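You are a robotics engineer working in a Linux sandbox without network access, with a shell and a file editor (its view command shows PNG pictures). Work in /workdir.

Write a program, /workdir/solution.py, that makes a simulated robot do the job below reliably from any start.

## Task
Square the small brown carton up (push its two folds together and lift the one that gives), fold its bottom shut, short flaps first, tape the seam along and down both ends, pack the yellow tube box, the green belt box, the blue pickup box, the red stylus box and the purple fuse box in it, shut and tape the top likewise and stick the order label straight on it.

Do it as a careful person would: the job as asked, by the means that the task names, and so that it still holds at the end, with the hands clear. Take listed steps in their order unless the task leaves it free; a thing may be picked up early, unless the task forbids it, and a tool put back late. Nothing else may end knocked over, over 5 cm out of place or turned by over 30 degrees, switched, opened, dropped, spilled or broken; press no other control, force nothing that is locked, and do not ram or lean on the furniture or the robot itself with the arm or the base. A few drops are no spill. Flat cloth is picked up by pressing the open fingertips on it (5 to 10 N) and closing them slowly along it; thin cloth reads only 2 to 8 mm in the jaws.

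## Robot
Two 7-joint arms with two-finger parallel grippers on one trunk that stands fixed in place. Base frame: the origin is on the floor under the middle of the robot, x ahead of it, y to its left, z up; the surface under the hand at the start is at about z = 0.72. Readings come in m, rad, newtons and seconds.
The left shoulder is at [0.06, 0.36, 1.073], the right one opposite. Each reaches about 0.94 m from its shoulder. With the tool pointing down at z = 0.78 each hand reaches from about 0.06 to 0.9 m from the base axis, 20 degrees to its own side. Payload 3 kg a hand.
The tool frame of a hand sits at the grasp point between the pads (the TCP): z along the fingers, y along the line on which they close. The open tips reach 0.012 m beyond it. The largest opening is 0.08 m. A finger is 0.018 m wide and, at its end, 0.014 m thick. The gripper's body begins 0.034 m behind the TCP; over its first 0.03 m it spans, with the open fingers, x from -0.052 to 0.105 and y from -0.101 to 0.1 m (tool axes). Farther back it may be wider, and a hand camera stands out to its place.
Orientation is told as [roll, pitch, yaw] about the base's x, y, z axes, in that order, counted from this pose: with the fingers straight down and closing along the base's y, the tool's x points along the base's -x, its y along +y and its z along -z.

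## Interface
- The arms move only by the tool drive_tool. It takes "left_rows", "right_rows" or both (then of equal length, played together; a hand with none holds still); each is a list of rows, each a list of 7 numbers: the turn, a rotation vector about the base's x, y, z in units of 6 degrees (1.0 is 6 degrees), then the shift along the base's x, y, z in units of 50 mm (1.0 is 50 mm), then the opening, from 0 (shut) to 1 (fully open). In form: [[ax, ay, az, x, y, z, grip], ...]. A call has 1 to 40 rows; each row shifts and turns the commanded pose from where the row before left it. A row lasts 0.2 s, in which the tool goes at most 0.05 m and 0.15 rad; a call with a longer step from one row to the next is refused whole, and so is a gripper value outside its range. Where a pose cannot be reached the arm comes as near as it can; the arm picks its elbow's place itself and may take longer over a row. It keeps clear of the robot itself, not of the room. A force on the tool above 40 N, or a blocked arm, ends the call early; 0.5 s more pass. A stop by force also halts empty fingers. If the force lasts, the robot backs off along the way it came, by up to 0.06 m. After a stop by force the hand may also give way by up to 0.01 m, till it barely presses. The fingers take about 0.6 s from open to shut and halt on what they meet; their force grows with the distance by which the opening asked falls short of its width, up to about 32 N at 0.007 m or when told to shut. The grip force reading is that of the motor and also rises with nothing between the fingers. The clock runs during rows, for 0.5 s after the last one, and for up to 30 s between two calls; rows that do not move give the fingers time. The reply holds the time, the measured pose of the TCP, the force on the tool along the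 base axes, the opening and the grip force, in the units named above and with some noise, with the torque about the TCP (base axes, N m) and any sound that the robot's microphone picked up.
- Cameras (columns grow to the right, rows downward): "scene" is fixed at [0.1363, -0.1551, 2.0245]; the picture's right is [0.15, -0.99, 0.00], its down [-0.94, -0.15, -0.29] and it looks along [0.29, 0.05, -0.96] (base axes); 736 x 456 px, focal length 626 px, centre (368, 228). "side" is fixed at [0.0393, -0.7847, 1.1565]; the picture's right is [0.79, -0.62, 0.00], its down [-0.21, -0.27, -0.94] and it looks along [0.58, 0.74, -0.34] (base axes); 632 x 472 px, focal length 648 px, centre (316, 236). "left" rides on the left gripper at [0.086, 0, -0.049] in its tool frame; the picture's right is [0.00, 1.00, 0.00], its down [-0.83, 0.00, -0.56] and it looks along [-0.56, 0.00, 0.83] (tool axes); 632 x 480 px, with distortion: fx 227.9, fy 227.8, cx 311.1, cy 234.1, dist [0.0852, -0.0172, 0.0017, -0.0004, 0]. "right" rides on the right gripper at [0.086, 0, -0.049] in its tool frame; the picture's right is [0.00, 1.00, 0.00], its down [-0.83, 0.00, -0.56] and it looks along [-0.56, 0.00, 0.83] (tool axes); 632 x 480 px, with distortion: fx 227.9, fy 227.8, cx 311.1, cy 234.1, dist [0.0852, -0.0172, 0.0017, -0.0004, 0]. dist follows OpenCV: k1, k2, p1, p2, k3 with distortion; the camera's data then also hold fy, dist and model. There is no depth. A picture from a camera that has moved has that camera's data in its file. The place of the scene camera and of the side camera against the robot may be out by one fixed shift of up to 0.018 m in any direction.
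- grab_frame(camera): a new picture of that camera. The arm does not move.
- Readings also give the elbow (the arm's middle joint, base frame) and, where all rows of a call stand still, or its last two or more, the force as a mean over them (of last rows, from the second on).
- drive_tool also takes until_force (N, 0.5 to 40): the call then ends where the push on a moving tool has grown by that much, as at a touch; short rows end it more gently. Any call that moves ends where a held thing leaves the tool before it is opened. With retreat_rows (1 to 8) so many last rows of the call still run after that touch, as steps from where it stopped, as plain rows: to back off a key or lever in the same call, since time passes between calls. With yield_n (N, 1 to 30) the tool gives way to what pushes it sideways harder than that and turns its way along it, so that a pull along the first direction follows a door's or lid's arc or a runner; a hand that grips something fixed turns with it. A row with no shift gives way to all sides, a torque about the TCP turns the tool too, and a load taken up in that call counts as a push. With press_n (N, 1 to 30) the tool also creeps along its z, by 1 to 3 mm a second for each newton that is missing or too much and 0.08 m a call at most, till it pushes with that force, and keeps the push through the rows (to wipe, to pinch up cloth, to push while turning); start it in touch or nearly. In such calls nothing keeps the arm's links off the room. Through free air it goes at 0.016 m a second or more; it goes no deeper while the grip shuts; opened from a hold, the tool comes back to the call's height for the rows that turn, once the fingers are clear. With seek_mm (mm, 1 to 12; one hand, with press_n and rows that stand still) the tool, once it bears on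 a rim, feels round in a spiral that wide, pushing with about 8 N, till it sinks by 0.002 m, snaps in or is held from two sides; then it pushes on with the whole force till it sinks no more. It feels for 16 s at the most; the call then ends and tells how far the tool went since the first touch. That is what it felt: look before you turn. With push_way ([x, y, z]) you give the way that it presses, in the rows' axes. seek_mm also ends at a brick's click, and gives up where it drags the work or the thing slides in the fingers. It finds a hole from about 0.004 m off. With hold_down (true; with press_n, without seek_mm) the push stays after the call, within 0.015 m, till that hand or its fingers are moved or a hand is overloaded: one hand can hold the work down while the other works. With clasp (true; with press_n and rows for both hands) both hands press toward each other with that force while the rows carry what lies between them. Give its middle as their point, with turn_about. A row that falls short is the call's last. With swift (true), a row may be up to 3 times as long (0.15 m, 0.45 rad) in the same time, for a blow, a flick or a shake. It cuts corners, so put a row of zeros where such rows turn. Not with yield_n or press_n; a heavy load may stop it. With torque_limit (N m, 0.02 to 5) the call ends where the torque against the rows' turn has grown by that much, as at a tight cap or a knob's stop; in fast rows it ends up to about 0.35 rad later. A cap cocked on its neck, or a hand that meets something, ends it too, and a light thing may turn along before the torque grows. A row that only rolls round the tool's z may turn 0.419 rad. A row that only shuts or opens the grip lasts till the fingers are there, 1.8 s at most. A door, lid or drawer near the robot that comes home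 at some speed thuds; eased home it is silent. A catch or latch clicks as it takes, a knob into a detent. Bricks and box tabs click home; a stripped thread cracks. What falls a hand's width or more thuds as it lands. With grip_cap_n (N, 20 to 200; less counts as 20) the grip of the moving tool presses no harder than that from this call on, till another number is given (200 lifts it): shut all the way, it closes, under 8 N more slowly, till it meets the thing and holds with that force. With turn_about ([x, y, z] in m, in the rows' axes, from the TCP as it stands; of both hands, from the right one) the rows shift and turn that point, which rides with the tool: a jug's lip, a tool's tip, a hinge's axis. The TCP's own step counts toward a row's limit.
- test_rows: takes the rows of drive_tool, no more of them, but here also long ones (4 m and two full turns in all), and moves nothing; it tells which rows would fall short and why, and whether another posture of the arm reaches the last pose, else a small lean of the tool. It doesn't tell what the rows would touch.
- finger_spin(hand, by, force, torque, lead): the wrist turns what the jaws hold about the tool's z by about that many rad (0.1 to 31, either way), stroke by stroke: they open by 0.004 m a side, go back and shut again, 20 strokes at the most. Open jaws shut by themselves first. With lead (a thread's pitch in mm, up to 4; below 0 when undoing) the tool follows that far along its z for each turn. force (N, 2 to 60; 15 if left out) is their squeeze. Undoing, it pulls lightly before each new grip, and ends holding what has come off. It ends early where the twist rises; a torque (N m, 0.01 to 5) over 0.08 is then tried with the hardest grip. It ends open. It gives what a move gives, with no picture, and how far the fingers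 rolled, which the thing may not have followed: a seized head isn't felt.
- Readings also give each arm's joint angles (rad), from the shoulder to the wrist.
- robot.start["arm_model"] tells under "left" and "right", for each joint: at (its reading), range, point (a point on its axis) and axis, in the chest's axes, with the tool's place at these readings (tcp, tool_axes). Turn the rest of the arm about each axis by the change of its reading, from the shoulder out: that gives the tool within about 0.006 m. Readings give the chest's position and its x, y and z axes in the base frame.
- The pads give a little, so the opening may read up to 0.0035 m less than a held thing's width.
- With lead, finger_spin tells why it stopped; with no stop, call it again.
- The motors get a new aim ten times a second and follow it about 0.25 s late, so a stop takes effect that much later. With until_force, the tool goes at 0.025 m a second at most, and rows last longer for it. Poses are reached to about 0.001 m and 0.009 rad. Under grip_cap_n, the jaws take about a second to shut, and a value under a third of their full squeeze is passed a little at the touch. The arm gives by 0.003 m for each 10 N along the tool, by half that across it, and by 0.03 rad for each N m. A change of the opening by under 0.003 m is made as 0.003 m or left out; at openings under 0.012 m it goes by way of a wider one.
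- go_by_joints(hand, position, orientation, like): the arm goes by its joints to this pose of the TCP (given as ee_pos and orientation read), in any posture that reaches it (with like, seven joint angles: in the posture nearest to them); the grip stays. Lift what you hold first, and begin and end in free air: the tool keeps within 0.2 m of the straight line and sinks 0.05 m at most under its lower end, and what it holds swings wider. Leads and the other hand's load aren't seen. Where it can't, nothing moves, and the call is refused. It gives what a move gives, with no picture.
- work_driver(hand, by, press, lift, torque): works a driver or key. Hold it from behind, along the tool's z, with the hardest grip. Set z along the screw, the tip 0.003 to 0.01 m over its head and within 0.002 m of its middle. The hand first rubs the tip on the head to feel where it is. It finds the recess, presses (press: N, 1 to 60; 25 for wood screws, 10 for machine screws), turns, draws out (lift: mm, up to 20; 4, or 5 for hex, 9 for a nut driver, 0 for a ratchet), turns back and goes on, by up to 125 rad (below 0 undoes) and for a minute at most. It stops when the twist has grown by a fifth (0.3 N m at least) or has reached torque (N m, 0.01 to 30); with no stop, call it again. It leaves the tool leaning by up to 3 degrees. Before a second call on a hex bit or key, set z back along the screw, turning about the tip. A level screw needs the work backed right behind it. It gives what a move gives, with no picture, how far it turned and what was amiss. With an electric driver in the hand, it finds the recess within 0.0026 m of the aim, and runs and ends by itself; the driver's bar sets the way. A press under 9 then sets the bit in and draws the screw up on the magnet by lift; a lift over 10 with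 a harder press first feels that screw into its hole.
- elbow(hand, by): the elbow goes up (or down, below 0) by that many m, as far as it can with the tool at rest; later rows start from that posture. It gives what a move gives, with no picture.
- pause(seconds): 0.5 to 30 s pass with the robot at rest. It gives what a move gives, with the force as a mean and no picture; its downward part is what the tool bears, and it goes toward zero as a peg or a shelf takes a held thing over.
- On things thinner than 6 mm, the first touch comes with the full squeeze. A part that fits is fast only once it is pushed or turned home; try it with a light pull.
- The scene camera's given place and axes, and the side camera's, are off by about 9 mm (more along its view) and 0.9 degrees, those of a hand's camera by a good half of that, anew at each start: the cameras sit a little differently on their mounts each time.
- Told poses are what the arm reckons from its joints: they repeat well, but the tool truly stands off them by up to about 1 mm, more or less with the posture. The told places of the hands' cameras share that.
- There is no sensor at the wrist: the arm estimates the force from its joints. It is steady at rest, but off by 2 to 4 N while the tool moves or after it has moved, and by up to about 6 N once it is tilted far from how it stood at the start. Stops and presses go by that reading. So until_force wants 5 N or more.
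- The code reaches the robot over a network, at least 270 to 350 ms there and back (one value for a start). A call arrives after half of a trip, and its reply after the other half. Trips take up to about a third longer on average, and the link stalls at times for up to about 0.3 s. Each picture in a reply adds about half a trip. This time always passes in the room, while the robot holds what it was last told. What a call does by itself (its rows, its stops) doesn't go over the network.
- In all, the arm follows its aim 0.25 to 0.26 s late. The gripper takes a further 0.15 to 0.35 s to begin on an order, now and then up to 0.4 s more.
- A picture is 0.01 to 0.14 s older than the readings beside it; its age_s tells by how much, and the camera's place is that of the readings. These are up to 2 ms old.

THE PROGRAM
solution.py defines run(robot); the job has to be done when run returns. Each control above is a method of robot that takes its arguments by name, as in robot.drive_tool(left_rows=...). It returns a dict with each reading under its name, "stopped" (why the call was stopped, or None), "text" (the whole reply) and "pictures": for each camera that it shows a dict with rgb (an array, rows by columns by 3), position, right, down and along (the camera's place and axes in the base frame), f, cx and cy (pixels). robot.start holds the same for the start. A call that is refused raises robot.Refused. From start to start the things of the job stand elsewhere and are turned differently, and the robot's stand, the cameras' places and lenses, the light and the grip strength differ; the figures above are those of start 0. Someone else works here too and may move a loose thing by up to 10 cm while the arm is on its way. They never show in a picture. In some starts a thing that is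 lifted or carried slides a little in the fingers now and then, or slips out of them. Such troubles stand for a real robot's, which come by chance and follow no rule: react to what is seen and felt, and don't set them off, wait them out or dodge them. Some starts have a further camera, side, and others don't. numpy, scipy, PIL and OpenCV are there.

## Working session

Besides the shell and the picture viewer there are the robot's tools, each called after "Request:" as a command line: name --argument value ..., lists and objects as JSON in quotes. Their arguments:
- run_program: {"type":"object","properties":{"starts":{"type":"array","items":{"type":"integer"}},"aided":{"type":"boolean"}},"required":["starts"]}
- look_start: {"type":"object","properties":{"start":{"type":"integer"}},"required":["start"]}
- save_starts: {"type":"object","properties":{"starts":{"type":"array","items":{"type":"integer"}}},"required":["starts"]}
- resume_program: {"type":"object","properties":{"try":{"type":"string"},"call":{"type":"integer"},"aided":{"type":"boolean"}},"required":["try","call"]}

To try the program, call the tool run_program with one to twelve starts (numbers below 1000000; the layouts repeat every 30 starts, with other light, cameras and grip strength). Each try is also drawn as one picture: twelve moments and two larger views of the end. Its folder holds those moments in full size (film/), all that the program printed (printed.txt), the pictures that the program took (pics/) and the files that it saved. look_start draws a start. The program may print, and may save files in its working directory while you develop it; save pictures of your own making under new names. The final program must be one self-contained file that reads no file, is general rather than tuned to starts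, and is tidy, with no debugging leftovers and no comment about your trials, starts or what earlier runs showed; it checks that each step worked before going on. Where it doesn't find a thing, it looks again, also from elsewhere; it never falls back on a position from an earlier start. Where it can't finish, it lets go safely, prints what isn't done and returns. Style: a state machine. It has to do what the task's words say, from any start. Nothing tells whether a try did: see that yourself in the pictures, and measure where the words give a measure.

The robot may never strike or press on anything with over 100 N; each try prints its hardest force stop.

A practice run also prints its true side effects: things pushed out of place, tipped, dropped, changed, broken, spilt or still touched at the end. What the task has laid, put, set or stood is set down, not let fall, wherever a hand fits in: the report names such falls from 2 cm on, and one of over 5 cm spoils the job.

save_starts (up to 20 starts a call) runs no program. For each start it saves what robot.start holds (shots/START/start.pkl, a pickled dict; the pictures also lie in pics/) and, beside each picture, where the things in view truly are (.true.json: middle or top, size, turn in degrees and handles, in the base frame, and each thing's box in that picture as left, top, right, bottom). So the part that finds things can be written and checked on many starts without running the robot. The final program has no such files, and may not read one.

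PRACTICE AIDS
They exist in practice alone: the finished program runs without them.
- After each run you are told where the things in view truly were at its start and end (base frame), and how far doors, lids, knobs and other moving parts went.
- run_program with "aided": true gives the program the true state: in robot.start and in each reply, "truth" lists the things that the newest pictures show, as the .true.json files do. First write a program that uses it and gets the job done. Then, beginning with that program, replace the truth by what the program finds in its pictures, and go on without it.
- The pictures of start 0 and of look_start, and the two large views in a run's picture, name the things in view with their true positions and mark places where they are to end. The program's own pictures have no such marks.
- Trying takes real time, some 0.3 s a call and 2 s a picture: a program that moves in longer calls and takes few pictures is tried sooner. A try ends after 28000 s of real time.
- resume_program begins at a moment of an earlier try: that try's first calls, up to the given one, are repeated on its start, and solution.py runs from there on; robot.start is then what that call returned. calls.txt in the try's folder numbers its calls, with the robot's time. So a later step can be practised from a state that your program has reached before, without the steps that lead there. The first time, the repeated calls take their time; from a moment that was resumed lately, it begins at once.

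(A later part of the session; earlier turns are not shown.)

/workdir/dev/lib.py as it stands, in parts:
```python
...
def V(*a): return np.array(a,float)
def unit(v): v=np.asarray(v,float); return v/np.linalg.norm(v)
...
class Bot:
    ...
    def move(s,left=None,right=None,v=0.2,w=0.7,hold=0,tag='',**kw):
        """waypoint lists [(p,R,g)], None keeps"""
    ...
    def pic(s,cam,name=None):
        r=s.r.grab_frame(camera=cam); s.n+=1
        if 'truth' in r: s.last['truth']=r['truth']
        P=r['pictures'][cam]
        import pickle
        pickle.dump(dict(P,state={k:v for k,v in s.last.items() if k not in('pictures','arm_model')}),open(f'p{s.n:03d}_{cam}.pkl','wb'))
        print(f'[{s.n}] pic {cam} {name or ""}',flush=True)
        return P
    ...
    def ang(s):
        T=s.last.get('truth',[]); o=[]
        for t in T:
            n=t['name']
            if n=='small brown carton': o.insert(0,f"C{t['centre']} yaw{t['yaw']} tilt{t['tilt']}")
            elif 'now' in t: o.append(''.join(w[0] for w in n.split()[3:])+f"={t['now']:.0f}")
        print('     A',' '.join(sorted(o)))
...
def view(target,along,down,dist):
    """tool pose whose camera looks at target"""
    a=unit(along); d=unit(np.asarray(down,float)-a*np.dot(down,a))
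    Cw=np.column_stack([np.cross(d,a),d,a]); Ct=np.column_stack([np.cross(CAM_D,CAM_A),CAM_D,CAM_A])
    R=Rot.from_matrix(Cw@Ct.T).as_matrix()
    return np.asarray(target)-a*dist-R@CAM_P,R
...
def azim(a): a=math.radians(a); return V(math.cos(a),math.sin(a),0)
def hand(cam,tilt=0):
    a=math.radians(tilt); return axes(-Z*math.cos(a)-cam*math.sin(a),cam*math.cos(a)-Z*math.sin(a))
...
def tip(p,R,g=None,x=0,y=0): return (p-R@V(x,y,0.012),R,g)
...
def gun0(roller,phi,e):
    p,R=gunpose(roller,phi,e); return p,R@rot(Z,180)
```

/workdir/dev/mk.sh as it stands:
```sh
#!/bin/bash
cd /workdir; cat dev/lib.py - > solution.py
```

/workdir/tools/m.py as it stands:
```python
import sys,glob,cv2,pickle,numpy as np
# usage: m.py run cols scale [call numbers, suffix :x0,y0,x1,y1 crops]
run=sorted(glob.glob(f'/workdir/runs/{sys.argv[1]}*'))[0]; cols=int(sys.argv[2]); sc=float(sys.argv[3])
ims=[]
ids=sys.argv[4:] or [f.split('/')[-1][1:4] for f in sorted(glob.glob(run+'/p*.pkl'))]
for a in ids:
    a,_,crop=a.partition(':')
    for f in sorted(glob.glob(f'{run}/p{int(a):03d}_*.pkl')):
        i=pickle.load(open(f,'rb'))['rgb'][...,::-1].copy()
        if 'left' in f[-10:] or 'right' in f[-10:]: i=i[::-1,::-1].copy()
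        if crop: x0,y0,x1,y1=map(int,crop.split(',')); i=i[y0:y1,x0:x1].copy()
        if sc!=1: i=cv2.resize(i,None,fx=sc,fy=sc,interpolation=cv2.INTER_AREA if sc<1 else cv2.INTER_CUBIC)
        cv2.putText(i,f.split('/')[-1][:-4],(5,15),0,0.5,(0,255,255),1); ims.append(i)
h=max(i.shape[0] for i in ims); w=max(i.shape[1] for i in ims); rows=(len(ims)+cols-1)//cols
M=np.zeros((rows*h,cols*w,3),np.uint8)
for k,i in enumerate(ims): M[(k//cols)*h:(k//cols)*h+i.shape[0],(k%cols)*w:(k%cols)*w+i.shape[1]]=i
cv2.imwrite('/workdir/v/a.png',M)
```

Request:
resume_program --try "runs/029_start0" --call 46 --aided true

```text
start 0: the program ran to its end; ended at 144 s after 14 calls; force stops 0; side effects: sc carton back bottom is still touched; sc carton front bottom is still touched; sc gun is still touched; picture: runs/030_start0/film.png
truly, at the start (base frame, m): small brown carton middle [0.528, -0.084, 0.732], turned -90.0 degrees; yellow tube box middle [0.679, 0.102, 0.747], turned -90.0 degrees; small brown carton inside top [0.491, -0.084, 0.801], turned -90.0 degrees; green belt box middle [0.599, 0.103, 0.741], turned -90.0 degrees; blue pickup box middle [0.514, 0.148, 0.747], turned -90.0 degrees; red stylus box middle [0.513, 0.068, 0.743], turned -90.0 degrees; purple fuse box middle [0.434, 0.104, 0.741], turned -90.0 degrees; order label middle [0.614, -0.41, 0.805], turned -90.0 degrees; small brown carton back wall middle [0.527, -0.219, 0.74], turned to 178.0 degrees (shut 90.0, open 0.0); small brown carton back top flap middle [0.604, -0.22, 0.74], turned to 0.0 degrees (shut 90.0, open 0.0); small brown carton right wall middle [0.527, -0.252, 0.734], turned to 2.0 degrees (shut 90.0, open 0.0); small brown carton right top flap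 middle [0.6, -0.252, 0.734], turned to -0.0 degrees (shut 90.0, open 0.0); packing job board middle [0.552, -0.202, 0.725], turned -90.0 degrees; small brown carton back bottom flap middle [0.449, -0.219, 0.74], turned to 0.0 degrees (shut 90.0, open 0.0); small brown carton right bottom flap middle [0.453, -0.251, 0.734], turned to -0.0 degrees (shut 90.0, open 0.0); label feeder middle [0.652, -0.41, 0.767], turned -90.0 degrees
truly, at the end (base frame, m): small brown carton middle [0.528, -0.245, 0.841], turned 14.0 degrees; yellow tube box middle [0.679, 0.102, 0.747], turned -90.0 degrees; small brown carton inside top [0.511, -0.178, 0.879], turned 14.0 degrees; green belt box middle [0.599, 0.103, 0.741], turned -90.0 degrees; blue pickup box middle [0.514, 0.148, 0.747], turned -90.0 degrees; red stylus box middle [0.513, 0.068, 0.743], turned -90.0 degrees; purple fuse box middle [0.434, 0.104, 0.741], turned -90.0 degrees; order label middle [0.614, -0.41, 0.805], turned -90.0 degrees; small brown carton left bottom flap middle [0.449, -0.194, 0.881], turned to 90.0 degrees (shut 90.0, open 0.0); red tape gun middle [0.612, -0.152, 1.039], turned -178.0 degrees; small brown carton left wall middle [0.415, -0.201, 0.841], turned to 87.5 degrees (shut 90.0, open 0.0); small brown carton front bottom flap middle [0.519, -0.211, 0.884], turned to 90.3 degrees (shut 90.0, open 0.0); small brown carton back bottom flap middle [0.508, -0.142, 0.884], turned to 90.3 degrees (shut 90.0, open 0.0); small brown carton back wall middle [0.5, -0.109, 0.841], turned to 92.5 degrees (shut 90.0, open 0.0); small brown carton right bottom flap middle [0.579, -0.16, 0.881], turned to 90.0 degrees (shut 90.0, open 0.0); small brown carton left top flap middle [0.415, -0.201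, 0.768], turned to -0.0 degrees (shut 90.0, open 0.0)
truly, parts that move: small brown carton back wall turns from 90 (shut) to 0 (open) degrees: 178 at the start, 92.1 to 178 on the way, 92.5 at the end; small brown carton back top flap turns from 90 (shut) to 0 (open) degrees: 0 at the start, -0.1 to 2.3 on the way, 1.2 at the end; small brown carton right wall turns from 90 (shut) to 0 (open) degrees: 2 at the start, 2 to 2 on the way, 2 at the end; small brown carton right top flap turns from 90 (shut) to 0 (open) degrees: -0 at the start, -0 to -0 on the way, -0 at the end; small brown carton back bottom flap turns from 90 (shut) to 0 (open) degrees: 0 at the start, -1 to 90.3 on the way, 90.3 at the end; small brown carton right bottom flap turns from 90 (shut) to 0 (open) degrees: -0 at the start, -0 to 90 on the way, 90 at the end; small brown carton left bottom flap turns from 90 (shut) to 0 (open) degrees: 59.2 at the start, 59.2 to 90 on the way, 90 at the end; small brown carton front bottom flap turns from 90 (shut) to 0 (open) degrees: 0.4 at the start, -0.2 to 90.4 on the way, 90.3 at the end
.6] er=[ 0.1 -0.7 -0.5] F=[2.58, 6.7, -5.08] T=[0.3, -0.37, -0.08] w=0.0218 gf=32.4 q=[0.138, 0.632, -0.194, 1.702, 1.475, 1.833, -2.365]
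     A C[0.528, -0.245, 0.841] yaw14.0 tilt90 bbf=90 bw=92 fbf=90 lbf=90 ltf=-0 lw=88 rbf=90
[8] both right rows=5 real=17.0 t=136.5 stop=None 
     l p=[0.4492, -0.1942, 0.9] e=[-0.4 -0.1  0. ] er=[0.1 0.1 0. ] F=[0.38, -0.31, 6.73] T=[-0.18, 0.07, 0.09] w=0.0 gf=24.8 q=[0.642, 0.6, 0.396, 1.728, -0.515, 0.853, 1.559]
     r p=[0.6603, -0.1556, 1.0409] e=[-0.2  0.4 -0.1] er=[ 0.  -0.7 -0.5] F=[4.42, 5.35, -4.61] T=[0.01, -0.46, 0.3] w=0.0218 gf=31.8 q=[0.134, 0.588, -0.192, 1.709, 1.473, 1.833, -2.328]
     A C[0.528, -0.245, 0.842] yaw14.0 tilt90 bbf=90 bw=92 fbf=90 lbf=90 ltf=-0 lw=88 rbf=90
[9] both right rows=5 real=13.8 t=138.3 stop=None 
     l p=[0.4493, -0.1942, 0.8999] e=[-0.3 -0.1 -0.1] er=[0.1 0.1 0. ] F=[0.61, -0.3, 6.64] T=[-0.15, 0.05, 0.08] w=0.0 gf=25.4 q=[0.642, 0.602, 0.396, 1.728, -0.515, 0.853, 1.559]
     r p=[0.6605, -0.1553, 1.0622] e=[0.  0.7 0.2] er=[-0.1 -0.6 -0.1] F=[2.66, 5.61, -6.32] T=[0.35, -0.2, 0.02] w=0.0218 gf=31.8 q=[0.131, 0.559, -0.188, 1.703, 1.47, 1.84, -2.293]
     A C[0.528, -0.245, 0.841] yaw14.0 tilt90 bbf=90 bw=92 fbf=90 lbf=90 ltf=-0 lw=88 rbf=90
[10] both right rows=5 real=19.2 t=140.2 stop=None ['heard: rip']
     l p=[0.4492, -0.1942, 0.8996] e=[-0.4 -0.1 -0.4] er=[0.1 0.  0. ] F=[1.21, -0.24, 5.62] T=[-0.18, 0.07, 0.1] w=0.0 gf=25.7 q=[0.642, 0.602, 0.396, 1.728, -0.515, 0.853, 1.559]
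     r p=[0.6378, -0.1604, 1.0782] e=[-0.8  1.   3.2] er=[ 0.  -0.   0.1] F=[0.25, 5.14, 3.06] T=[0.11, 0.32, -0.01] w=0.0218 gf=32.0 q=[0.131, 0.475, -0.192, 1.796, 1.45, 1.845, -2.29]
     A C[0.528, -0.245, 0.841] yaw14.0 tilt90 bbf=90 bw=92 fbf=90 lbf=90 ltf=-0 lw=88 rbf=90
[11] both right rows=6 real=23.4 t=142.2 stop=None ['heard: rip']
     l p=[0.4492, -0.1941, 0.8996] e=[-0.4  0.  -0.4] er=[0.1 0.  0. ] F=[1.15, -0.16, 5.55] T=[-0.21, 0.08, 0.09] w=0.0 gf=24.4 q=[0.642, 0.602, 0.396, 1.728, -0.515, 0.853, 1.559]
     r p=[0.599, -0.1705, 1.0781] e=[-0.8  0.6  3.1] er=[-0.1  0.1  0. ] F=[1.0, 6.15, 1.77] T=[0.32, 0.29, 0.22] w=0.0218 gf=32.1 q=[0.127, 0.374, -0.201, 1.946, 1.412, 1.841, -2.342]
     A C[0.528, -0.245, 0.841] yaw14.0 tilt90 bbf=90 bw=92 fbf=90 lbf=90 ltf=-0 lw=88 rbf=90
[12] pic side 
[13] pic left 
[14] pic scene 
     T {'name': 'red tape gun', 'centre': [0.612, -0.152, 1.039], 'size': [0.307, 0.125, 0.058], 'yaw': -178.0, 'tilt': 90, 'foot_top_z': [0.886, 1.193]}
```

```bash
cd /workdir; cut -c1-170 runs/030_start0/printed.txt | head -16; python3 tools/m.py 030 3 1; tail -3 runs/030_start0/calls.txt
```

```text
[1] right right rows=24 real=34.5 t=120.8 stop=None 
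     r p=[0.5902, -0.5212, 0.7743] e=[ 0.2 -0.2  0.3] er=[-0.1  0.  -0.1] F=[0.3, 1.8, 0.6] T=[-0.24, -0.02, 0.2] w=0.04 gf=0.1 q=[0.187, 0.616, -0.436, 2.149, 0.548, 0.4
[2] right right rows=5 real=18.2 t=123.5 stop=None 
     r p=[0.5901, -0.5207, 0.7744] e=[0.1 0.3 0.4] er=[-0.1 -0.1 -0.3] F=[0.09, 2.92, 0.4] T=[-0.05, 0.26, 0.02] w=0.0218 gf=31.7 q=[0.187, 0.614, -0.436, 2.15, 0.548, 0.
[3] pic right 
[4] both right rows=34 real=72.4 t=131.6 stop=None 
     l p=[0.4496, -0.1942, 0.8999] e=[ 0.  -0.1 -0.1] er=[0.1 0.  0. ] F=[1.23, -0.4, 6.73] T=[-0.16, 0.06, 0.06] w=0.0 gf=24.6 q=[0.642, 0.602, 0.396, 1.728, -0.515, 0.8
     r p=[0.6741, -0.1518, 1.0159] e=[-1.4  0.4 -0.1] er=[-0.1  0.2 -0.3] F=[-1.09, 5.22, -5.57] T=[0.05, 0.01, 0.0] w=0.0218 gf=31.8 q=[0.136, 0.672, -0.192, 1.637, 1.48
     A C[0.528, -0.245, 0.841] yaw14.0 tilt90 bbf=90 bw=92 fbf=90 lbf=90 ltf=-0 lw=88 rbf=90
[5] pic right 
[6] pic side 
[7] both right rows=6 real=20.0 t=134.6 stop=None 
     l p=[0.4495, -0.1942, 0.8999] e=[-0.1 -0.1 -0.1] er=[0.1 0.  0. ] F=[1.09, -0.4, 6.67] T=[-0.16, 0.05, 0.08] w=0.0 gf=25.3 q=[0.642, 0.602, 0.396, 1.728, -0.515, 0.8
     r p=[0.6604, -0.1554, 1.0166] e=[-0.1  0.6  0.6] er=[ 0.1 -0.7 -0.5] F=[2.58, 6.7, -5.08] T=[0.3, -0.37, -0.08] w=0.0218 gf=32.4 q=[0.138, 0.632, -0.194, 1.702, 1.47
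     A C[0.528, -0.245, 0.841] yaw14.0 tilt90 bbf=90 bw=92 fbf=90 lbf=90 ltf=-0 lw=88 rbf=90
[8] both right rows=5 real=17.0 t=136.5 stop=None 
58 142.6 s grab_frame
59 143.0 s grab_frame
60 143.6 s grab_frame
```

View /workdir/v/a.png

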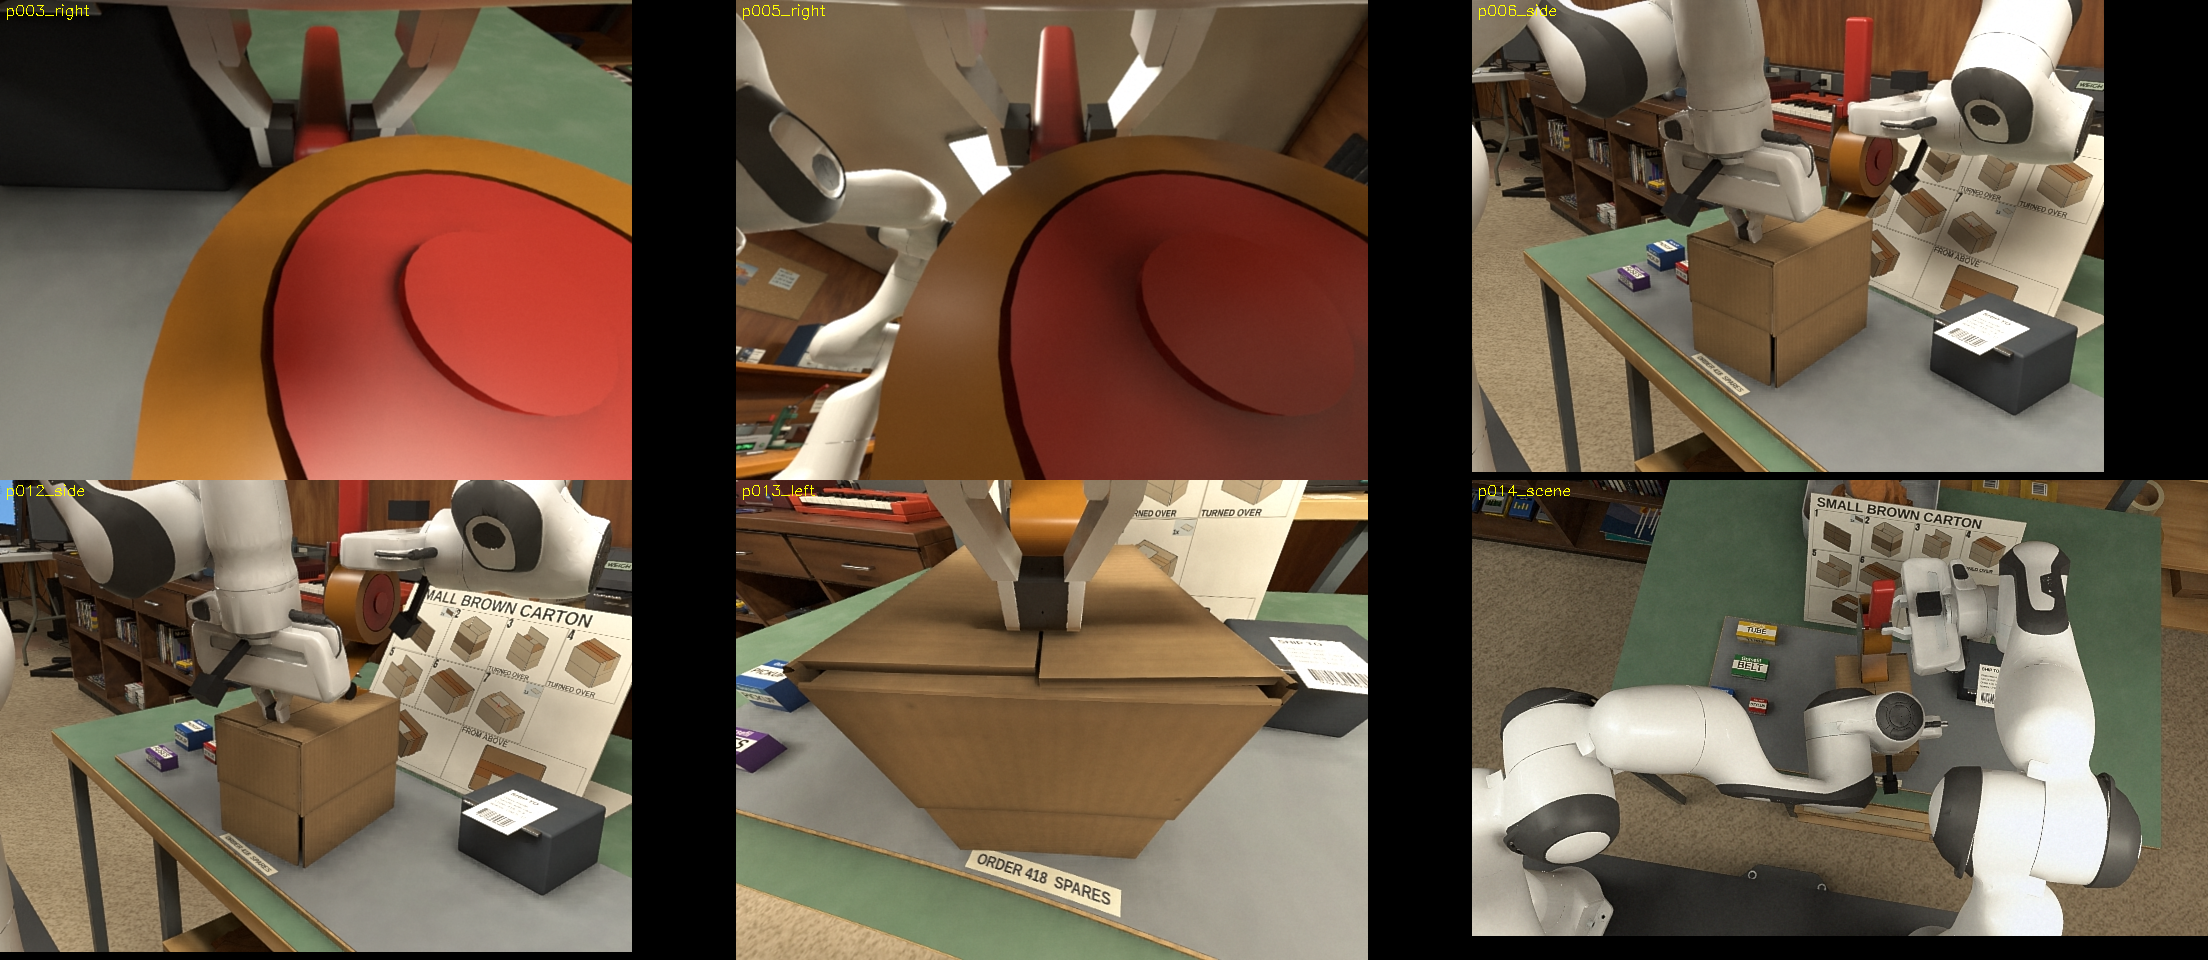

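```bash
cd /workdir; dev/mk.sh <<'E'
def run(robot):
    b=Bot(robot); b.g['left']=0; b.g['right']=0
    phi=104; c=V(0.5142,-0.177,0.887); L=azim(phi); t=np.cross(Z,L)
    G=lambda s,z,e: gun0(c+t*s+Z*z,phi,e)
    b.move(left=[(b.p['left']+Z*0.03,None,1),(b.p['left']+Z*0.05+L*0.12,)],tag='both'); b.ang()
    p,R=view(c-t*0.09-Z*0.01,unit(-L+0.45*t-0.6*Z),Z,0.2)
    b.move(left=[(p,R,1)],tag='both'); b.pic('left'); b.pic('side'); b.ang()
    b.move(right=[G(0.0,0.009,90)],v=0.05,hold=2,tag='both'); b.ang(); b.pic('left')
    b.move(right=[G(0.0,0.04,90)],v=0.05,hold=2,tag='both'); b.ang(); b.pic('left'); b.pic('side')
E
```

```text
(no output)
```

Request:
resume_program --try "runs/030_start0" --call 57 --aided true

```text
start 0: the program ran to its end; ended at 155 s after 9 calls; force stops 0; side effects: sc gun is still touched; picture: runs/031_start0/film.png
truly, at the start (base frame, m): small brown carton middle [0.528, -0.084, 0.732], turned -90.0 degrees; yellow tube box middle [0.679, 0.102, 0.747], turned -90.0 degrees; small brown carton inside top [0.491, -0.084, 0.801], turned -90.0 degrees; green belt box middle [0.599, 0.103, 0.741], turned -90.0 degrees; blue pickup box middle [0.514, 0.148, 0.747], turned -90.0 degrees; red stylus box middle [0.513, 0.068, 0.743], turned -90.0 degrees; purple fuse box middle [0.434, 0.104, 0.741], turned -90.0 degrees; order label middle [0.614, -0.41, 0.805], turned -90.0 degrees; small brown carton back wall middle [0.527, -0.219, 0.74], turned to 178.0 degrees (shut 90.0, open 0.0); small brown carton back top flap middle [0.604, -0.22, 0.74], turned to 0.0 degrees (shut 90.0, open 0.0); small brown carton right wall middle [0.527, -0.252, 0.734], turned to 2.0 degrees (shut 90.0, open 0.0); small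 brown carton right top flap middle [0.6, -0.252, 0.734], turned to -0.0 degrees (shut 90.0, open 0.0); packing job board middle [0.552, -0.202, 0.725], turned -90.0 degrees; small brown carton back bottom flap middle [0.449, -0.219, 0.74], turned to 0.0 degrees (shut 90.0, open 0.0); small brown carton right bottom flap middle [0.453, -0.251, 0.734], turned to -0.0 degrees (shut 90.0, open 0.0); label feeder middle [0.652, -0.41, 0.767], turned -90.0 degrees
truly, at the end (base frame, m): small brown carton middle [0.528, -0.245, 0.841], turned 14.0 degrees; small brown carton inside top [0.511, -0.178, 0.879], turned 14.0 degrees; green belt box middle [0.599, 0.103, 0.741], turned -90.0 degrees; blue pickup box middle [0.514, 0.148, 0.747], turned -90.0 degrees; red stylus box middle [0.513, 0.068, 0.743], turned -90.0 degrees; purple fuse box middle [0.434, 0.104, 0.741], turned -90.0 degrees; order label middle [0.614, -0.41, 0.805], turned -90.0 degrees; red tape gun middle [0.564, -0.165, 1.064], turned -142.0 degrees; small brown carton right bottom flap middle [0.579, -0.16, 0.881], turned to 90.0 degrees (shut 90.0, open 0.0); small brown carton right wall middle [0.613, -0.153, 0.841], turned to 87.5 degrees (shut 90.0, open 0.0); small brown carton back bottom flap middle [0.508, -0.142, 0.884], turned to 90.3 degrees (shut 90.0, open 0.0); small brown carton back wall middle [0.5, -0.109, 0.841], turned to 92.5 degrees (shut 90.0, open 0.0); small brown carton front bottom flap middle [0.519, -0.211, 0.884], turned to 90.3 degrees (shut 90.0, open 0.0); small brown carton right top flap middle [0.613, -0.153, 0.768], turned to -0.0 degrees (shut 90.0, open 0.0); small brown carton left bottom flap middle [0.449, -0.194, 0.881], turned to 90.0 degrees (shut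 90.0, open 0.0); small brown carton back top flap middle [0.5, -0.11, 0.764], turned to 1.7 degrees (shut 90.0, open 0.0)
truly, parts that move: small brown carton back wall turns from 90 (shut) to 0 (open) degrees: 178 at the start, 92.5 to 178 on the way, 92.5 at the end; small brown carton back top flap turns from 90 (shut) to 0 (open) degrees: 0 at the start, 0 to 1.7 on the way, 1.7 at the end; small brown carton right wall turns from 90 (shut) to 0 (open) degrees: 2 at the start, 2 to 87.5 on the way, 87.5 at the end; small brown carton right top flap turns from 90 (shut) to 0 (open) degrees: -0 at the start, -0 to -0 on the way, -0 at the end; small brown carton back bottom flap turns from 90 (shut) to 0 (open) degrees: 0 at the start, 0 to 90.3 on the way, 90.3 at the end; small brown carton right bottom flap turns from 90 (shut) to 0 (open) degrees: -0 at the start, -0 to 90 on the way, 90 at the end; small brown carton left bottom flap turns from 90 (shut) to 0 (open) degrees: 89.7 at the start, 89.7 to 90 on the way, 90 at the end; small brown carton left wall turns from 90 (shut) to 0 (open) degrees: 87.5 at the start, 87.5 to 87.5 on the way, 87.5 at the end
[1] both left rows=5 real=19.4 t=144.2 stop=None 
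     l p=[0.4198, -0.0762, 0.9468] e=[-0.4  1.5 -2.8] er=[ 0.3  0.1 -0.1] F=[1.9, 0.5, 0.2] T=[-0.16, -0.01, -0.04] w=0.08 gf=0.0
     r p=[0.599, -0.1701, 1.0781] e=[-0.1  0.2 -0.1] er=[-0.1  0.1  0.1] F=[0.7, 5.6, 3.7] T=[0.2, 0.39, 0.15] w=0.0218 gf=31.8
     A C[0.528, -0.245, 0.841] yaw14.0 tilt90 bbf=90 bw=92 fbf=90 lbf=90 ltf=-0 lw=88 rbf=90
[2] both left rows=15 real=34.9 t=148.1 stop=None 
     l p=[0.6155, -0.0776, 0.9657] e=[ 0.4  2.3 -2.7] er=[-0.3 -0.3 -0.2] F=[-0.6, 0.3, -0.2] T=[-0.18, -0.07, 0.19] w=0.08 gf=0.0
     r p=[0.5989, -0.1703, 1.0781] e=[-0.2  0.  -0.1] er=[-0.   0.1 -0.1] F=[-1.8, 5.9, 3.9] T=[0.02, 0.33, -0.06] w=0.0218 gf=31.6
[3] pic left 
[4] pic side 
     A C[0.528, -0.245, 0.841] yaw14.0 tilt90 bbf=90 bw=92 fbf=90 lbf=90 rbf=90 rtf=-0 rw=88
[5] both right rows=7 real=22.4 t=151.3 stop=None ['heard: rip']
     l p=[0.6153, -0.0775, 0.9656] e=[ 0.2  2.4 -2.8] er=[-0.2 -0.3  0.1] F=[-0.51, 0.09, 0.51] T=[-0.14, -0.11, 0.11] w=0.08 gf=0.0
     r p=[0.5516, -0.1834, 1.0777] e=[ 0.3 -0.2  2.7] er=[ 0.   0.2 -0. ] F=[1.08, 6.44, 11.15] T=[0.12, 0.46, 0.32] w=0.0218 gf=32.0
     A C[0.528, -0.245, 0.841] yaw14.0 tilt90 bbf=90 bw=92 fbf=90 lbf=90 rbf=90 rtf=-0 rw=88
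[6] pic left 
[7] both right rows=6 real=15.9 t=153.9 stop=None 
     l p=[0.6156, -0.0776, 0.9654] e=[ 0.5  2.3 -3. ] er=[-0.2 -0.3  0.1] F=[-0.57, 0.07, 0.47] T=[-0.13, -0.12, 0.12] w=0.08 gf=0.1
     r p=[0.551, -0.184, 1.1033] e=[-0.3 -0.8 -2.7] er=[-0.1 -0.   0. ] F=[-0.12, 5.29, -5.31] T=[0.12, 0.03, 0.11] w=0.0218 gf=31.5
     A C[0.528, -0.245, 0.841] yaw14.0 tilt90 bbf=90 bw=92 fbf=90 lbf=90 rbf=90 rtf=-0 rw=88
[8] pic left 
[9] pic side
```

```bash
cd /workdir; python3 tools/m.py 031 3 1
```

```text
(no output)
```

View /workdir/v/a.png

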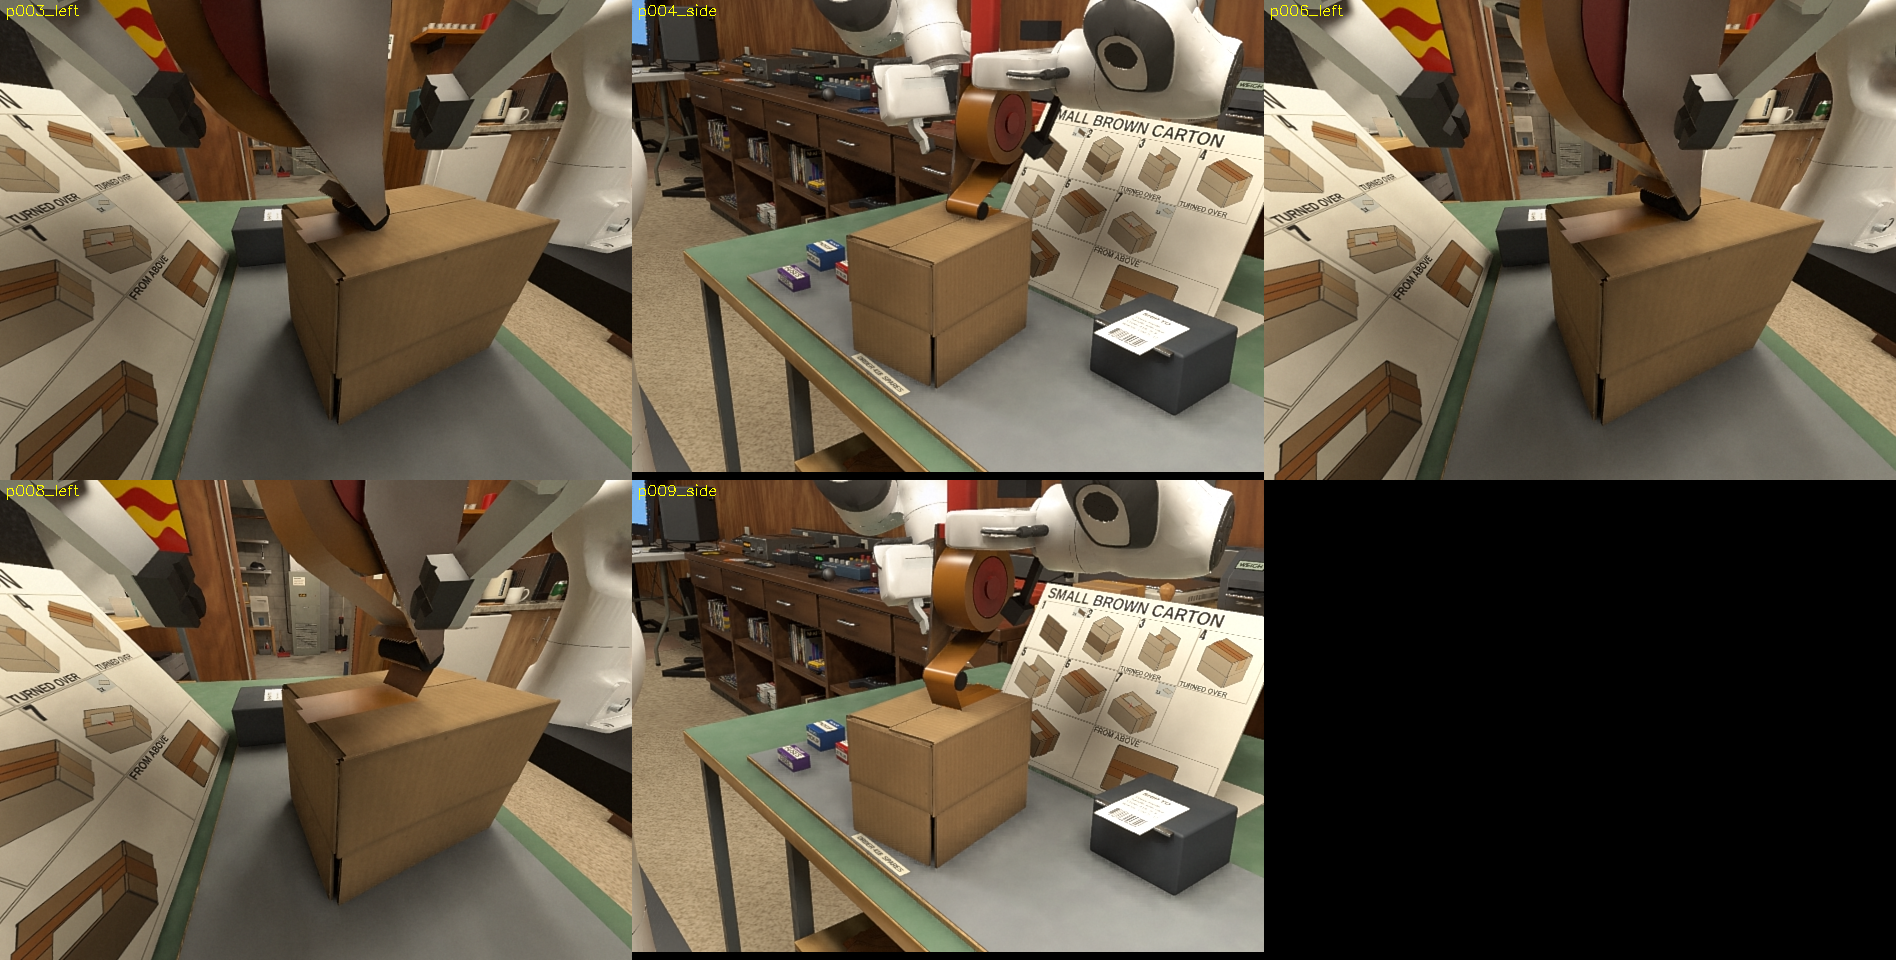

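```bash
cd /workdir; sed -n 57,66p runs/031_start0/calls.txt; dev/mk.sh <<'E'
def run(robot):
    b=Bot(robot); b.g['left']=1; b.g['right']=0; b.q=True
    phi=104; c=V(0.5142,-0.177,0.887); L=azim(phi); t=np.cross(Z,L)
    G=lambda s,z,e: gun0(c+t*s+Z*z,phi,e)
    R=hand(L,45); P=c+0.052*L
    b.move(left=[tip(P+L*0.06+Z*0.06,R,1,x=0.009),tip(P+Z*0.01,R,1,x=0.009),tip(P-Z*0.008,R,1,x=0.009)],v=[0.2,0.1,0.03],tag='both'); b.ang()
    b.move(right=[G(0.05,0.009,65),G(0.095,0.009,45)],v=0.1,tag='both'); b.ang(); b.pic('side')
    b.move(right=[G(0.104,0.009,40),G(0.111,0.003,35),G(0.111,-0.008,30)],v=0.06,tag='both'); b.ang(); b.pic('side')
    b.move(right=[G(0.108,-0.025,28)],v=0.05,hold=2,tag='both'); b.ang()
    b.move(right=[G(0.105,-0.055,28)],v=0.05,hold=2,tag='both'); b.ang(); b.pic('side')
    for e in (40,48,55):
        b.move(right=[G(0.108+max(0,e-48)*0.0004,-0.055,e)],v=0.08,hold=2,tag='both'); b.ang()
    b.pic('side')
    b.move(right=[G(0.135,-0.055,55)],v=0.05,hold=2,tag='both'); b.pic('side')
E
```

```text
57 142.2 s drive_tool
58 144.2 s drive_tool
59 148.1 s drive_tool
60 148.4 s grab_frame
61 148.9 s grab_frame
62 151.3 s drive_tool
63 151.7 s grab_frame
64 153.9 s drive_tool
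65 154.2 s grab_frame
66 154.7 s grab_frame
```

Request:
resume_program --try "runs/031_start0" --call 62 --aided true

```text
start 0: the program ran to its end; ended at 174 s after 14 calls; force stops 0; side effects: sc carton back bottom is still touched; sc gun is still touched; picture: runs/032_start0/film.png
truly, at the start (base frame, m): small brown carton middle [0.528, -0.084, 0.732], turned -90.0 degrees; yellow tube box middle [0.679, 0.102, 0.747], turned -90.0 degrees; small brown carton inside top [0.491, -0.084, 0.801], turned -90.0 degrees; green belt box middle [0.599, 0.103, 0.741], turned -90.0 degrees; blue pickup box middle [0.514, 0.148, 0.747], turned -90.0 degrees; red stylus box middle [0.513, 0.068, 0.743], turned -90.0 degrees; purple fuse box middle [0.434, 0.104, 0.741], turned -90.0 degrees; order label middle [0.614, -0.41, 0.805], turned -90.0 degrees; small brown carton back wall middle [0.527, -0.219, 0.74], turned to 178.0 degrees (shut 90.0, open 0.0); small brown carton back top flap middle [0.604, -0.22, 0.74], turned to 0.0 degrees (shut 90.0, open 0.0); small brown carton right wall middle [0.527, -0.252, 0.734], turned to 2.0 degrees (shut 90.0, open 0.0); small brown carton right top flap middle [0.6, -0.252, 0.734], turned to -0.0 degrees (shut 90.0, open 0.0); packing job board middle [0.552, -0.202, 0.725], turned -90.0 degrees; small brown carton back bottom flap middle [0.449, -0.219, 0.74], turned to 0.0 degrees (shut 90.0, open 0.0); small brown carton right bottom flap middle [0.453, -0.251, 0.734], turned to -0.0 degrees (shut 90.0, open 0.0); label feeder middle [0.652, -0.41, 0.767], turned -90.0 degrees
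truly, at the end (base frame, m): small brown carton middle [0.528, -0.246, 0.841], turned 14.0 degrees; yellow tube box middle [0.679, 0.102, 0.747], turned -90.0 degrees; small brown carton inside top [0.511, -0.178, 0.879], turned 14.0 degrees; blue pickup box middle [0.514, 0.148, 0.747], turned -90.0 degrees; purple fuse box middle [0.434, 0.104, 0.741], turned -90.0 degrees; order label middle [0.614, -0.41, 0.805], turned -90.0 degrees; small brown carton back bottom flap middle [0.508, -0.143, 0.884], turned to 90.4 degrees (shut 90.0, open 0.0); small brown carton back wall middle [0.5, -0.11, 0.841], turned to 92.5 degrees (shut 90.0, open 0.0); red tape gun middle [0.355, -0.217, 0.996], turned 14.0 degrees; small brown carton right bottom flap middle [0.579, -0.16, 0.881], turned to 90.0 degrees (shut 90.0, open 0.0); small brown carton left bottom flap middle [0.449, -0.195, 0.881], turned to 90.0 degrees (shut 90.0, open 0.0); small brown carton front bottom flap middle [0.519, -0.212, 0.884], turned to 90.4 degrees (shut 90.0, open 0.0); small brown carton left wall middle [0.415, -0.202, 0.841], turned to 87.5 degrees (shut 90.0, open 0.0); small brown carton left top flap middle [0.415, -0.202, 0.768], turned to -0.0 degrees (shut 90.0, open 0.0); small brown carton front top flap middle [0.528, -0.245, 0.764], turned to 0.9 degrees (shut 90.0, open 0.0); packing job board middle [0.552, -0.202, 0.725], turned -90.0 degrees
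truly, parts that move: small brown carton back wall turns from 90 (shut) to 0 (open) degrees: 178 at the start, 92.5 to 178 on the way, 92.5 at the end; small brown carton back top flap turns from 90 (shut) to 0 (open) degrees: 0 at the start, 0 to 0 on the way, 0 at the end; small brown carton right wall turns from 90 (shut) to 0 (open) degrees: 2 at the start, 2 to 2 on the way, 2 at the end; small brown carton right top flap turns from 90 (shut) to 0 (open) degrees: -0 at the start, -0 to -0 on the way, -0 at the end; small brown carton back bottom flap turns from 90 (shut) to 0 (open) degrees: 0 at the start, 0 to 90.4 on the way, 90.4 at the end; small brown carton right bottom flap turns from 90 (shut) to 0 (open) degrees: -0 at the start, -0 to 90 on the way, 90 at the end; small brown carton left bottom flap turns from 90 (shut) to 0 (open) degrees: 90 at the start, 90 to 90 on the way, 90 at the end; small brown carton left wall turns from 90 (shut) to 0 (open) degrees: 87.5 at the start, 87.5 to 87.5 on the way, 87.5 at the end
.2 -0.4] F=[0.59, 0.33, 15.62] T=[-0.17, 0.15, 0.28] w=0.08 gf=0.0 q=[-0.087, 0.735, 0.892, 2.21, -0.065, -0.175, -0.778]
     r p=[0.2768, -0.2509, 0.9419] e=[-1.5  0.4 -4.6] er=[ 0.9 -3.1  0.1] F=[-0.77, 4.93, 5.27] T=[0.68, -1.61, 0.23] w=0.0303 gf=32.1 q=[1.161, -0.688, -1.749, 2.922, 0.555, 1.23, -3.683]
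     A C[0.528, -0.246, 0.841] yaw14.0 tilt90 bbf=90 bw=92 fbf=90 ftf=1 lbf=90 ltf=-0 lw=88 rbf=90
[8] pic side 
[9] both right rows=5 real=20.8 t=167.6 stop=None 
     l p=[0.5015, -0.1257, 0.901] e=[ 0.4 -1.2  7.2] er=[-0.3 -0.2 -0.4] F=[0.13, 0.32, 16.25] T=[-0.19, 0.09, 0.29] w=0.08 gf=0.2 q=[-0.087, 0.735, 0.892, 2.21, -0.065, -0.175, -0.778]
     r p=[0.2999, -0.2451, 0.9702] e=[-1.6  0.4 -3.3] er=[ 1.2 -3.4 -0.1] F=[-0.67, 5.68, 6.62] T=[0.74, -1.66, 0.37] w=0.0316 gf=32.0 q=[1.117, -0.719, -1.62, 2.894, 0.618, 1.243, -3.402]
     A C[0.528, -0.246, 0.841] yaw14.0 tilt90 bbf=90 bw=92 fbf=90 ftf=1 lbf=90 ltf=-0 lw=88 rbf=90
[10] both right rows=4 real=16.8 t=169.2 stop=None ['heard: rip']
     l p=[0.5014, -0.1257, 0.901] e=[ 0.3 -1.2  7.2] er=[-0.3 -0.2 -0.4] F=[0.06, 0.08, 14.19] T=[-0.29, 0.05, 0.3] w=0.08 gf=0.0 q=[-0.087, 0.735, 0.892, 2.21, -0.065, -0.175, -0.778]
     r p=[0.3197, -0.2401, 0.9852] e=[-2.   0.4 -2.9] er=[ 1.2 -4.  -0.1] F=[-1.11, 5.84, 9.52] T=[0.79, -1.98, 0.27] w=0.0329 gf=32.1 q=[1.145, -0.705, -1.569, 2.852, 0.684, 1.258, -3.252]
     A C[0.528, -0.246, 0.841] yaw14.0 tilt90 bbf=90 bw=92 fbf=90 ftf=1 lbf=90 ltf=-0 lw=88 rbf=90
[11] both right rows=4 real=15.1 t=170.9 stop=None ['heard: rip']
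     l p=[0.5014, -0.1256, 0.901] e=[ 0.3 -1.1  7.2] er=[-0.3 -0.2 -0.4] F=[0.35, 0.71, 14.63] T=[-0.39, 0.13, 0.22] w=0.08 gf=0.0 q=[-0.087, 0.735, 0.892, 2.21, -0.065, -0.175, -0.778]
     r p=[0.3366, -0.2359, 0.9965] e=[-1.5  0.5 -1.9] er=[ 1.5 -4.8 -0.4] F=[-2.02, 5.41, 13.56] T=[0.83, -2.51, 0.0] w=0.0343 gf=31.9 q=[1.18, -0.689, -1.543, 2.812, 0.737, 1.271, -3.131]
     A C[0.528, -0.246, 0.841] yaw14.0 tilt90 bbf=90 bw=92 fbf=90 ftf=1 lbf=90 ltf=-0 lw=88 rbf=90
[12] pic side 
[13] both right rows=5 real=20.6 t=173.2 stop=None ['heard: rip']
     l p=[0.5014, -0.1258, 0.901] e=[ 0.3 -1.3  7.2] er=[-0.3 -0.2 -0.4] F=[0.3, 0.08, 14.68] T=[-0.33, 0.13, 0.24] w=0.08 gf=0.1 q=[-0.087, 0.735, 0.892, 2.21, -0.065, -0.175, -0.778]
     r p=[0.3145, -0.2424, 0.9958] e=[-0.1 -0.2 -2.6] er=[ 1.3 -4.9 -0.6] F=[2.42, 4.17, 11.42] T=[0.88, -2.65, 0.12] w=0.0343 gf=32.4 q=[1.052, -0.682, -1.484, 2.873, 0.707, 1.292, -3.138]
[14] pic side
```

```bash
cd /workdir; cut -c1-210 runs/032_start0/printed.txt | head -22; python3 tools/m.py 032 3 1
```

```text
[1] both left rows=11 real=29.8 t=154.4 stop=None 
     l p=[0.5016, -0.1258, 0.901] e=[ 0.5 -1.3  7.2] er=[-0.3 -0.2 -0.3] F=[0.7, -0.3, 14.6] T=[-0.33, 0.29, 0.23] w=0.08 gf=0.0 q=[-0.086, 0.735, 0.892, 2.208, -0.065, -0.173, -0.78]
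     r p=[0.5514, -0.1835, 1.0778] e=[-0.2 -0.3 -0.1] er=[-0.1  0.1  0. ] F=[1.4, 4.9, 10.9] T=[-0.03, 0.43, 0.17] w=0.0218 gf=31.8 q=[0.117, 0.255, -0.213, 2.117, 1.367, 1.838, -2.396]
     A C[0.528, -0.246, 0.841] yaw14.0 tilt90 bbf=90 bw=92 fbf=90 lbf=90 ltf=-0 lw=88 rbf=90
[2] both right rows=13 real=35.3 t=157.8 stop=None ['heard: rip, rip, rip']
     l p=[0.5017, -0.1258, 0.901] e=[ 0.6 -1.3  7.2] er=[-0.4 -0.2 -0.4] F=[0.7, -0.7, 13.8] T=[-0.3, 0.2, 0.17] w=0.08 gf=0.1 q=[-0.087, 0.735, 0.892, 2.21, -0.065, -0.175, -0.78]
     r p=[0.3261, -0.2393, 1.0422] e=[-0.4 -0.  -4.8] er=[ 0.3 -0.7  0.1] F=[0.5, 4.4, -0.4] T=[0.18, -0.15, 0.25] w=0.0226 gf=32.1 q=[-0.002, -0.22, -0.316, 2.791, 1.059, 1.806, -3.421]
     A C[0.528, -0.246, 0.841] yaw14.0 tilt90 bbf=90 bw=92 fbf=90 lbf=90 ltf=-0 lw=88 rbf=90
[3] pic side 
[4] both right rows=8 real=24.9 t=160.8 stop=None 
     l p=[0.5016, -0.1255, 0.901] e=[ 0.5 -1.   7.2] er=[-0.3 -0.2 -0.2] F=[0.3, 0.7, 15.3] T=[-0.34, 0.14, 0.25] w=0.08 gf=0.0 q=[-0.087, 0.735, 0.892, 2.21, -0.065, -0.175, -0.778]
     r p=[0.2758, -0.2516, 0.9943] e=[-0.6  0.1 -4.1] er=[ 0.8 -2.  -0.1] F=[0.6, 6.1, 3.6] T=[0.25, -0.95, 0.19] w=0.0241 gf=32.0 q=[0.771, -0.478, -1.262, 2.941, 0.77, 1.484, -3.662]
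     A C[0.528, -0.246, 0.841] yaw14.0 tilt90 bbf=90 bw=92 fbf=90 lbf=90 ltf=-0 lw=88 rbf=90
[5] pic side 
[6] both right rows=5 real=18.4 t=163.1 stop=None ['heard: rip']
     l p=[0.5015, -0.1258, 0.901] e=[ 0.4 -1.3  7.2] er=[-0.3 -0.2 -0.4] F=[0.97, 0.24, 15.34] T=[-0.2, 0.2, 0.23] w=0.08 gf=0.1 q=[-0.087, 0.735, 0.892, 2.21, -0.065, -0.175, -0.778]
     r p=[0.2741, -0.252, 0.9719] e=[-1.3 -0.  -4.6] er=[ 0.7 -2.3  0.1] F=[0.83, 4.05, 4.89] T=[0.49, -1.24, 0.38] w=0.0261 gf=32.4 q=[0.967, -0.593, -1.51, 2.944, 0.653, 1.347, -3.669]
     A C[0.528, -0.246, 0.841] yaw14.0 tilt90 bbf=90 bw=92 fbf=90 ftf=1 lbf=90 ltf=-0 lw=88 rbf=90
[7] both right rows=6 real=20.4 t=165.2 stop=None ['heard: rip']
     l p=[0.5015, -0.1258, 0.901] e=[ 0.4 -1.3  7.2] er=[-0.3 -0.2 -0.4] F=[0.59, 0.33, 15.62] T=[-0.17, 0.15, 0.28] w=0.08 gf=0.0 q=[-0.087, 0.735, 0.892, 2.21, -0.065, -0.175, -0.778]
     r p=[0.2768, -0.2509, 0.9419] e=[-1.5  0.4 -4.6] er=[ 0.9 -3.1  0.1] F=[-0.77, 4.93, 5.27] T=[0.68, -1.61, 0.23] w=0.0303 gf=32.1 q=[1.161, -0.688, -1.749, 2.922, 0.555, 1.23, -3.683]
     A C[0.528, -0.246, 0.841] yaw14.0 tilt90 bbf=90 bw=92 fbf=90 ftf=1 lbf=90 ltf=-0 lw=88 rbf=90
```

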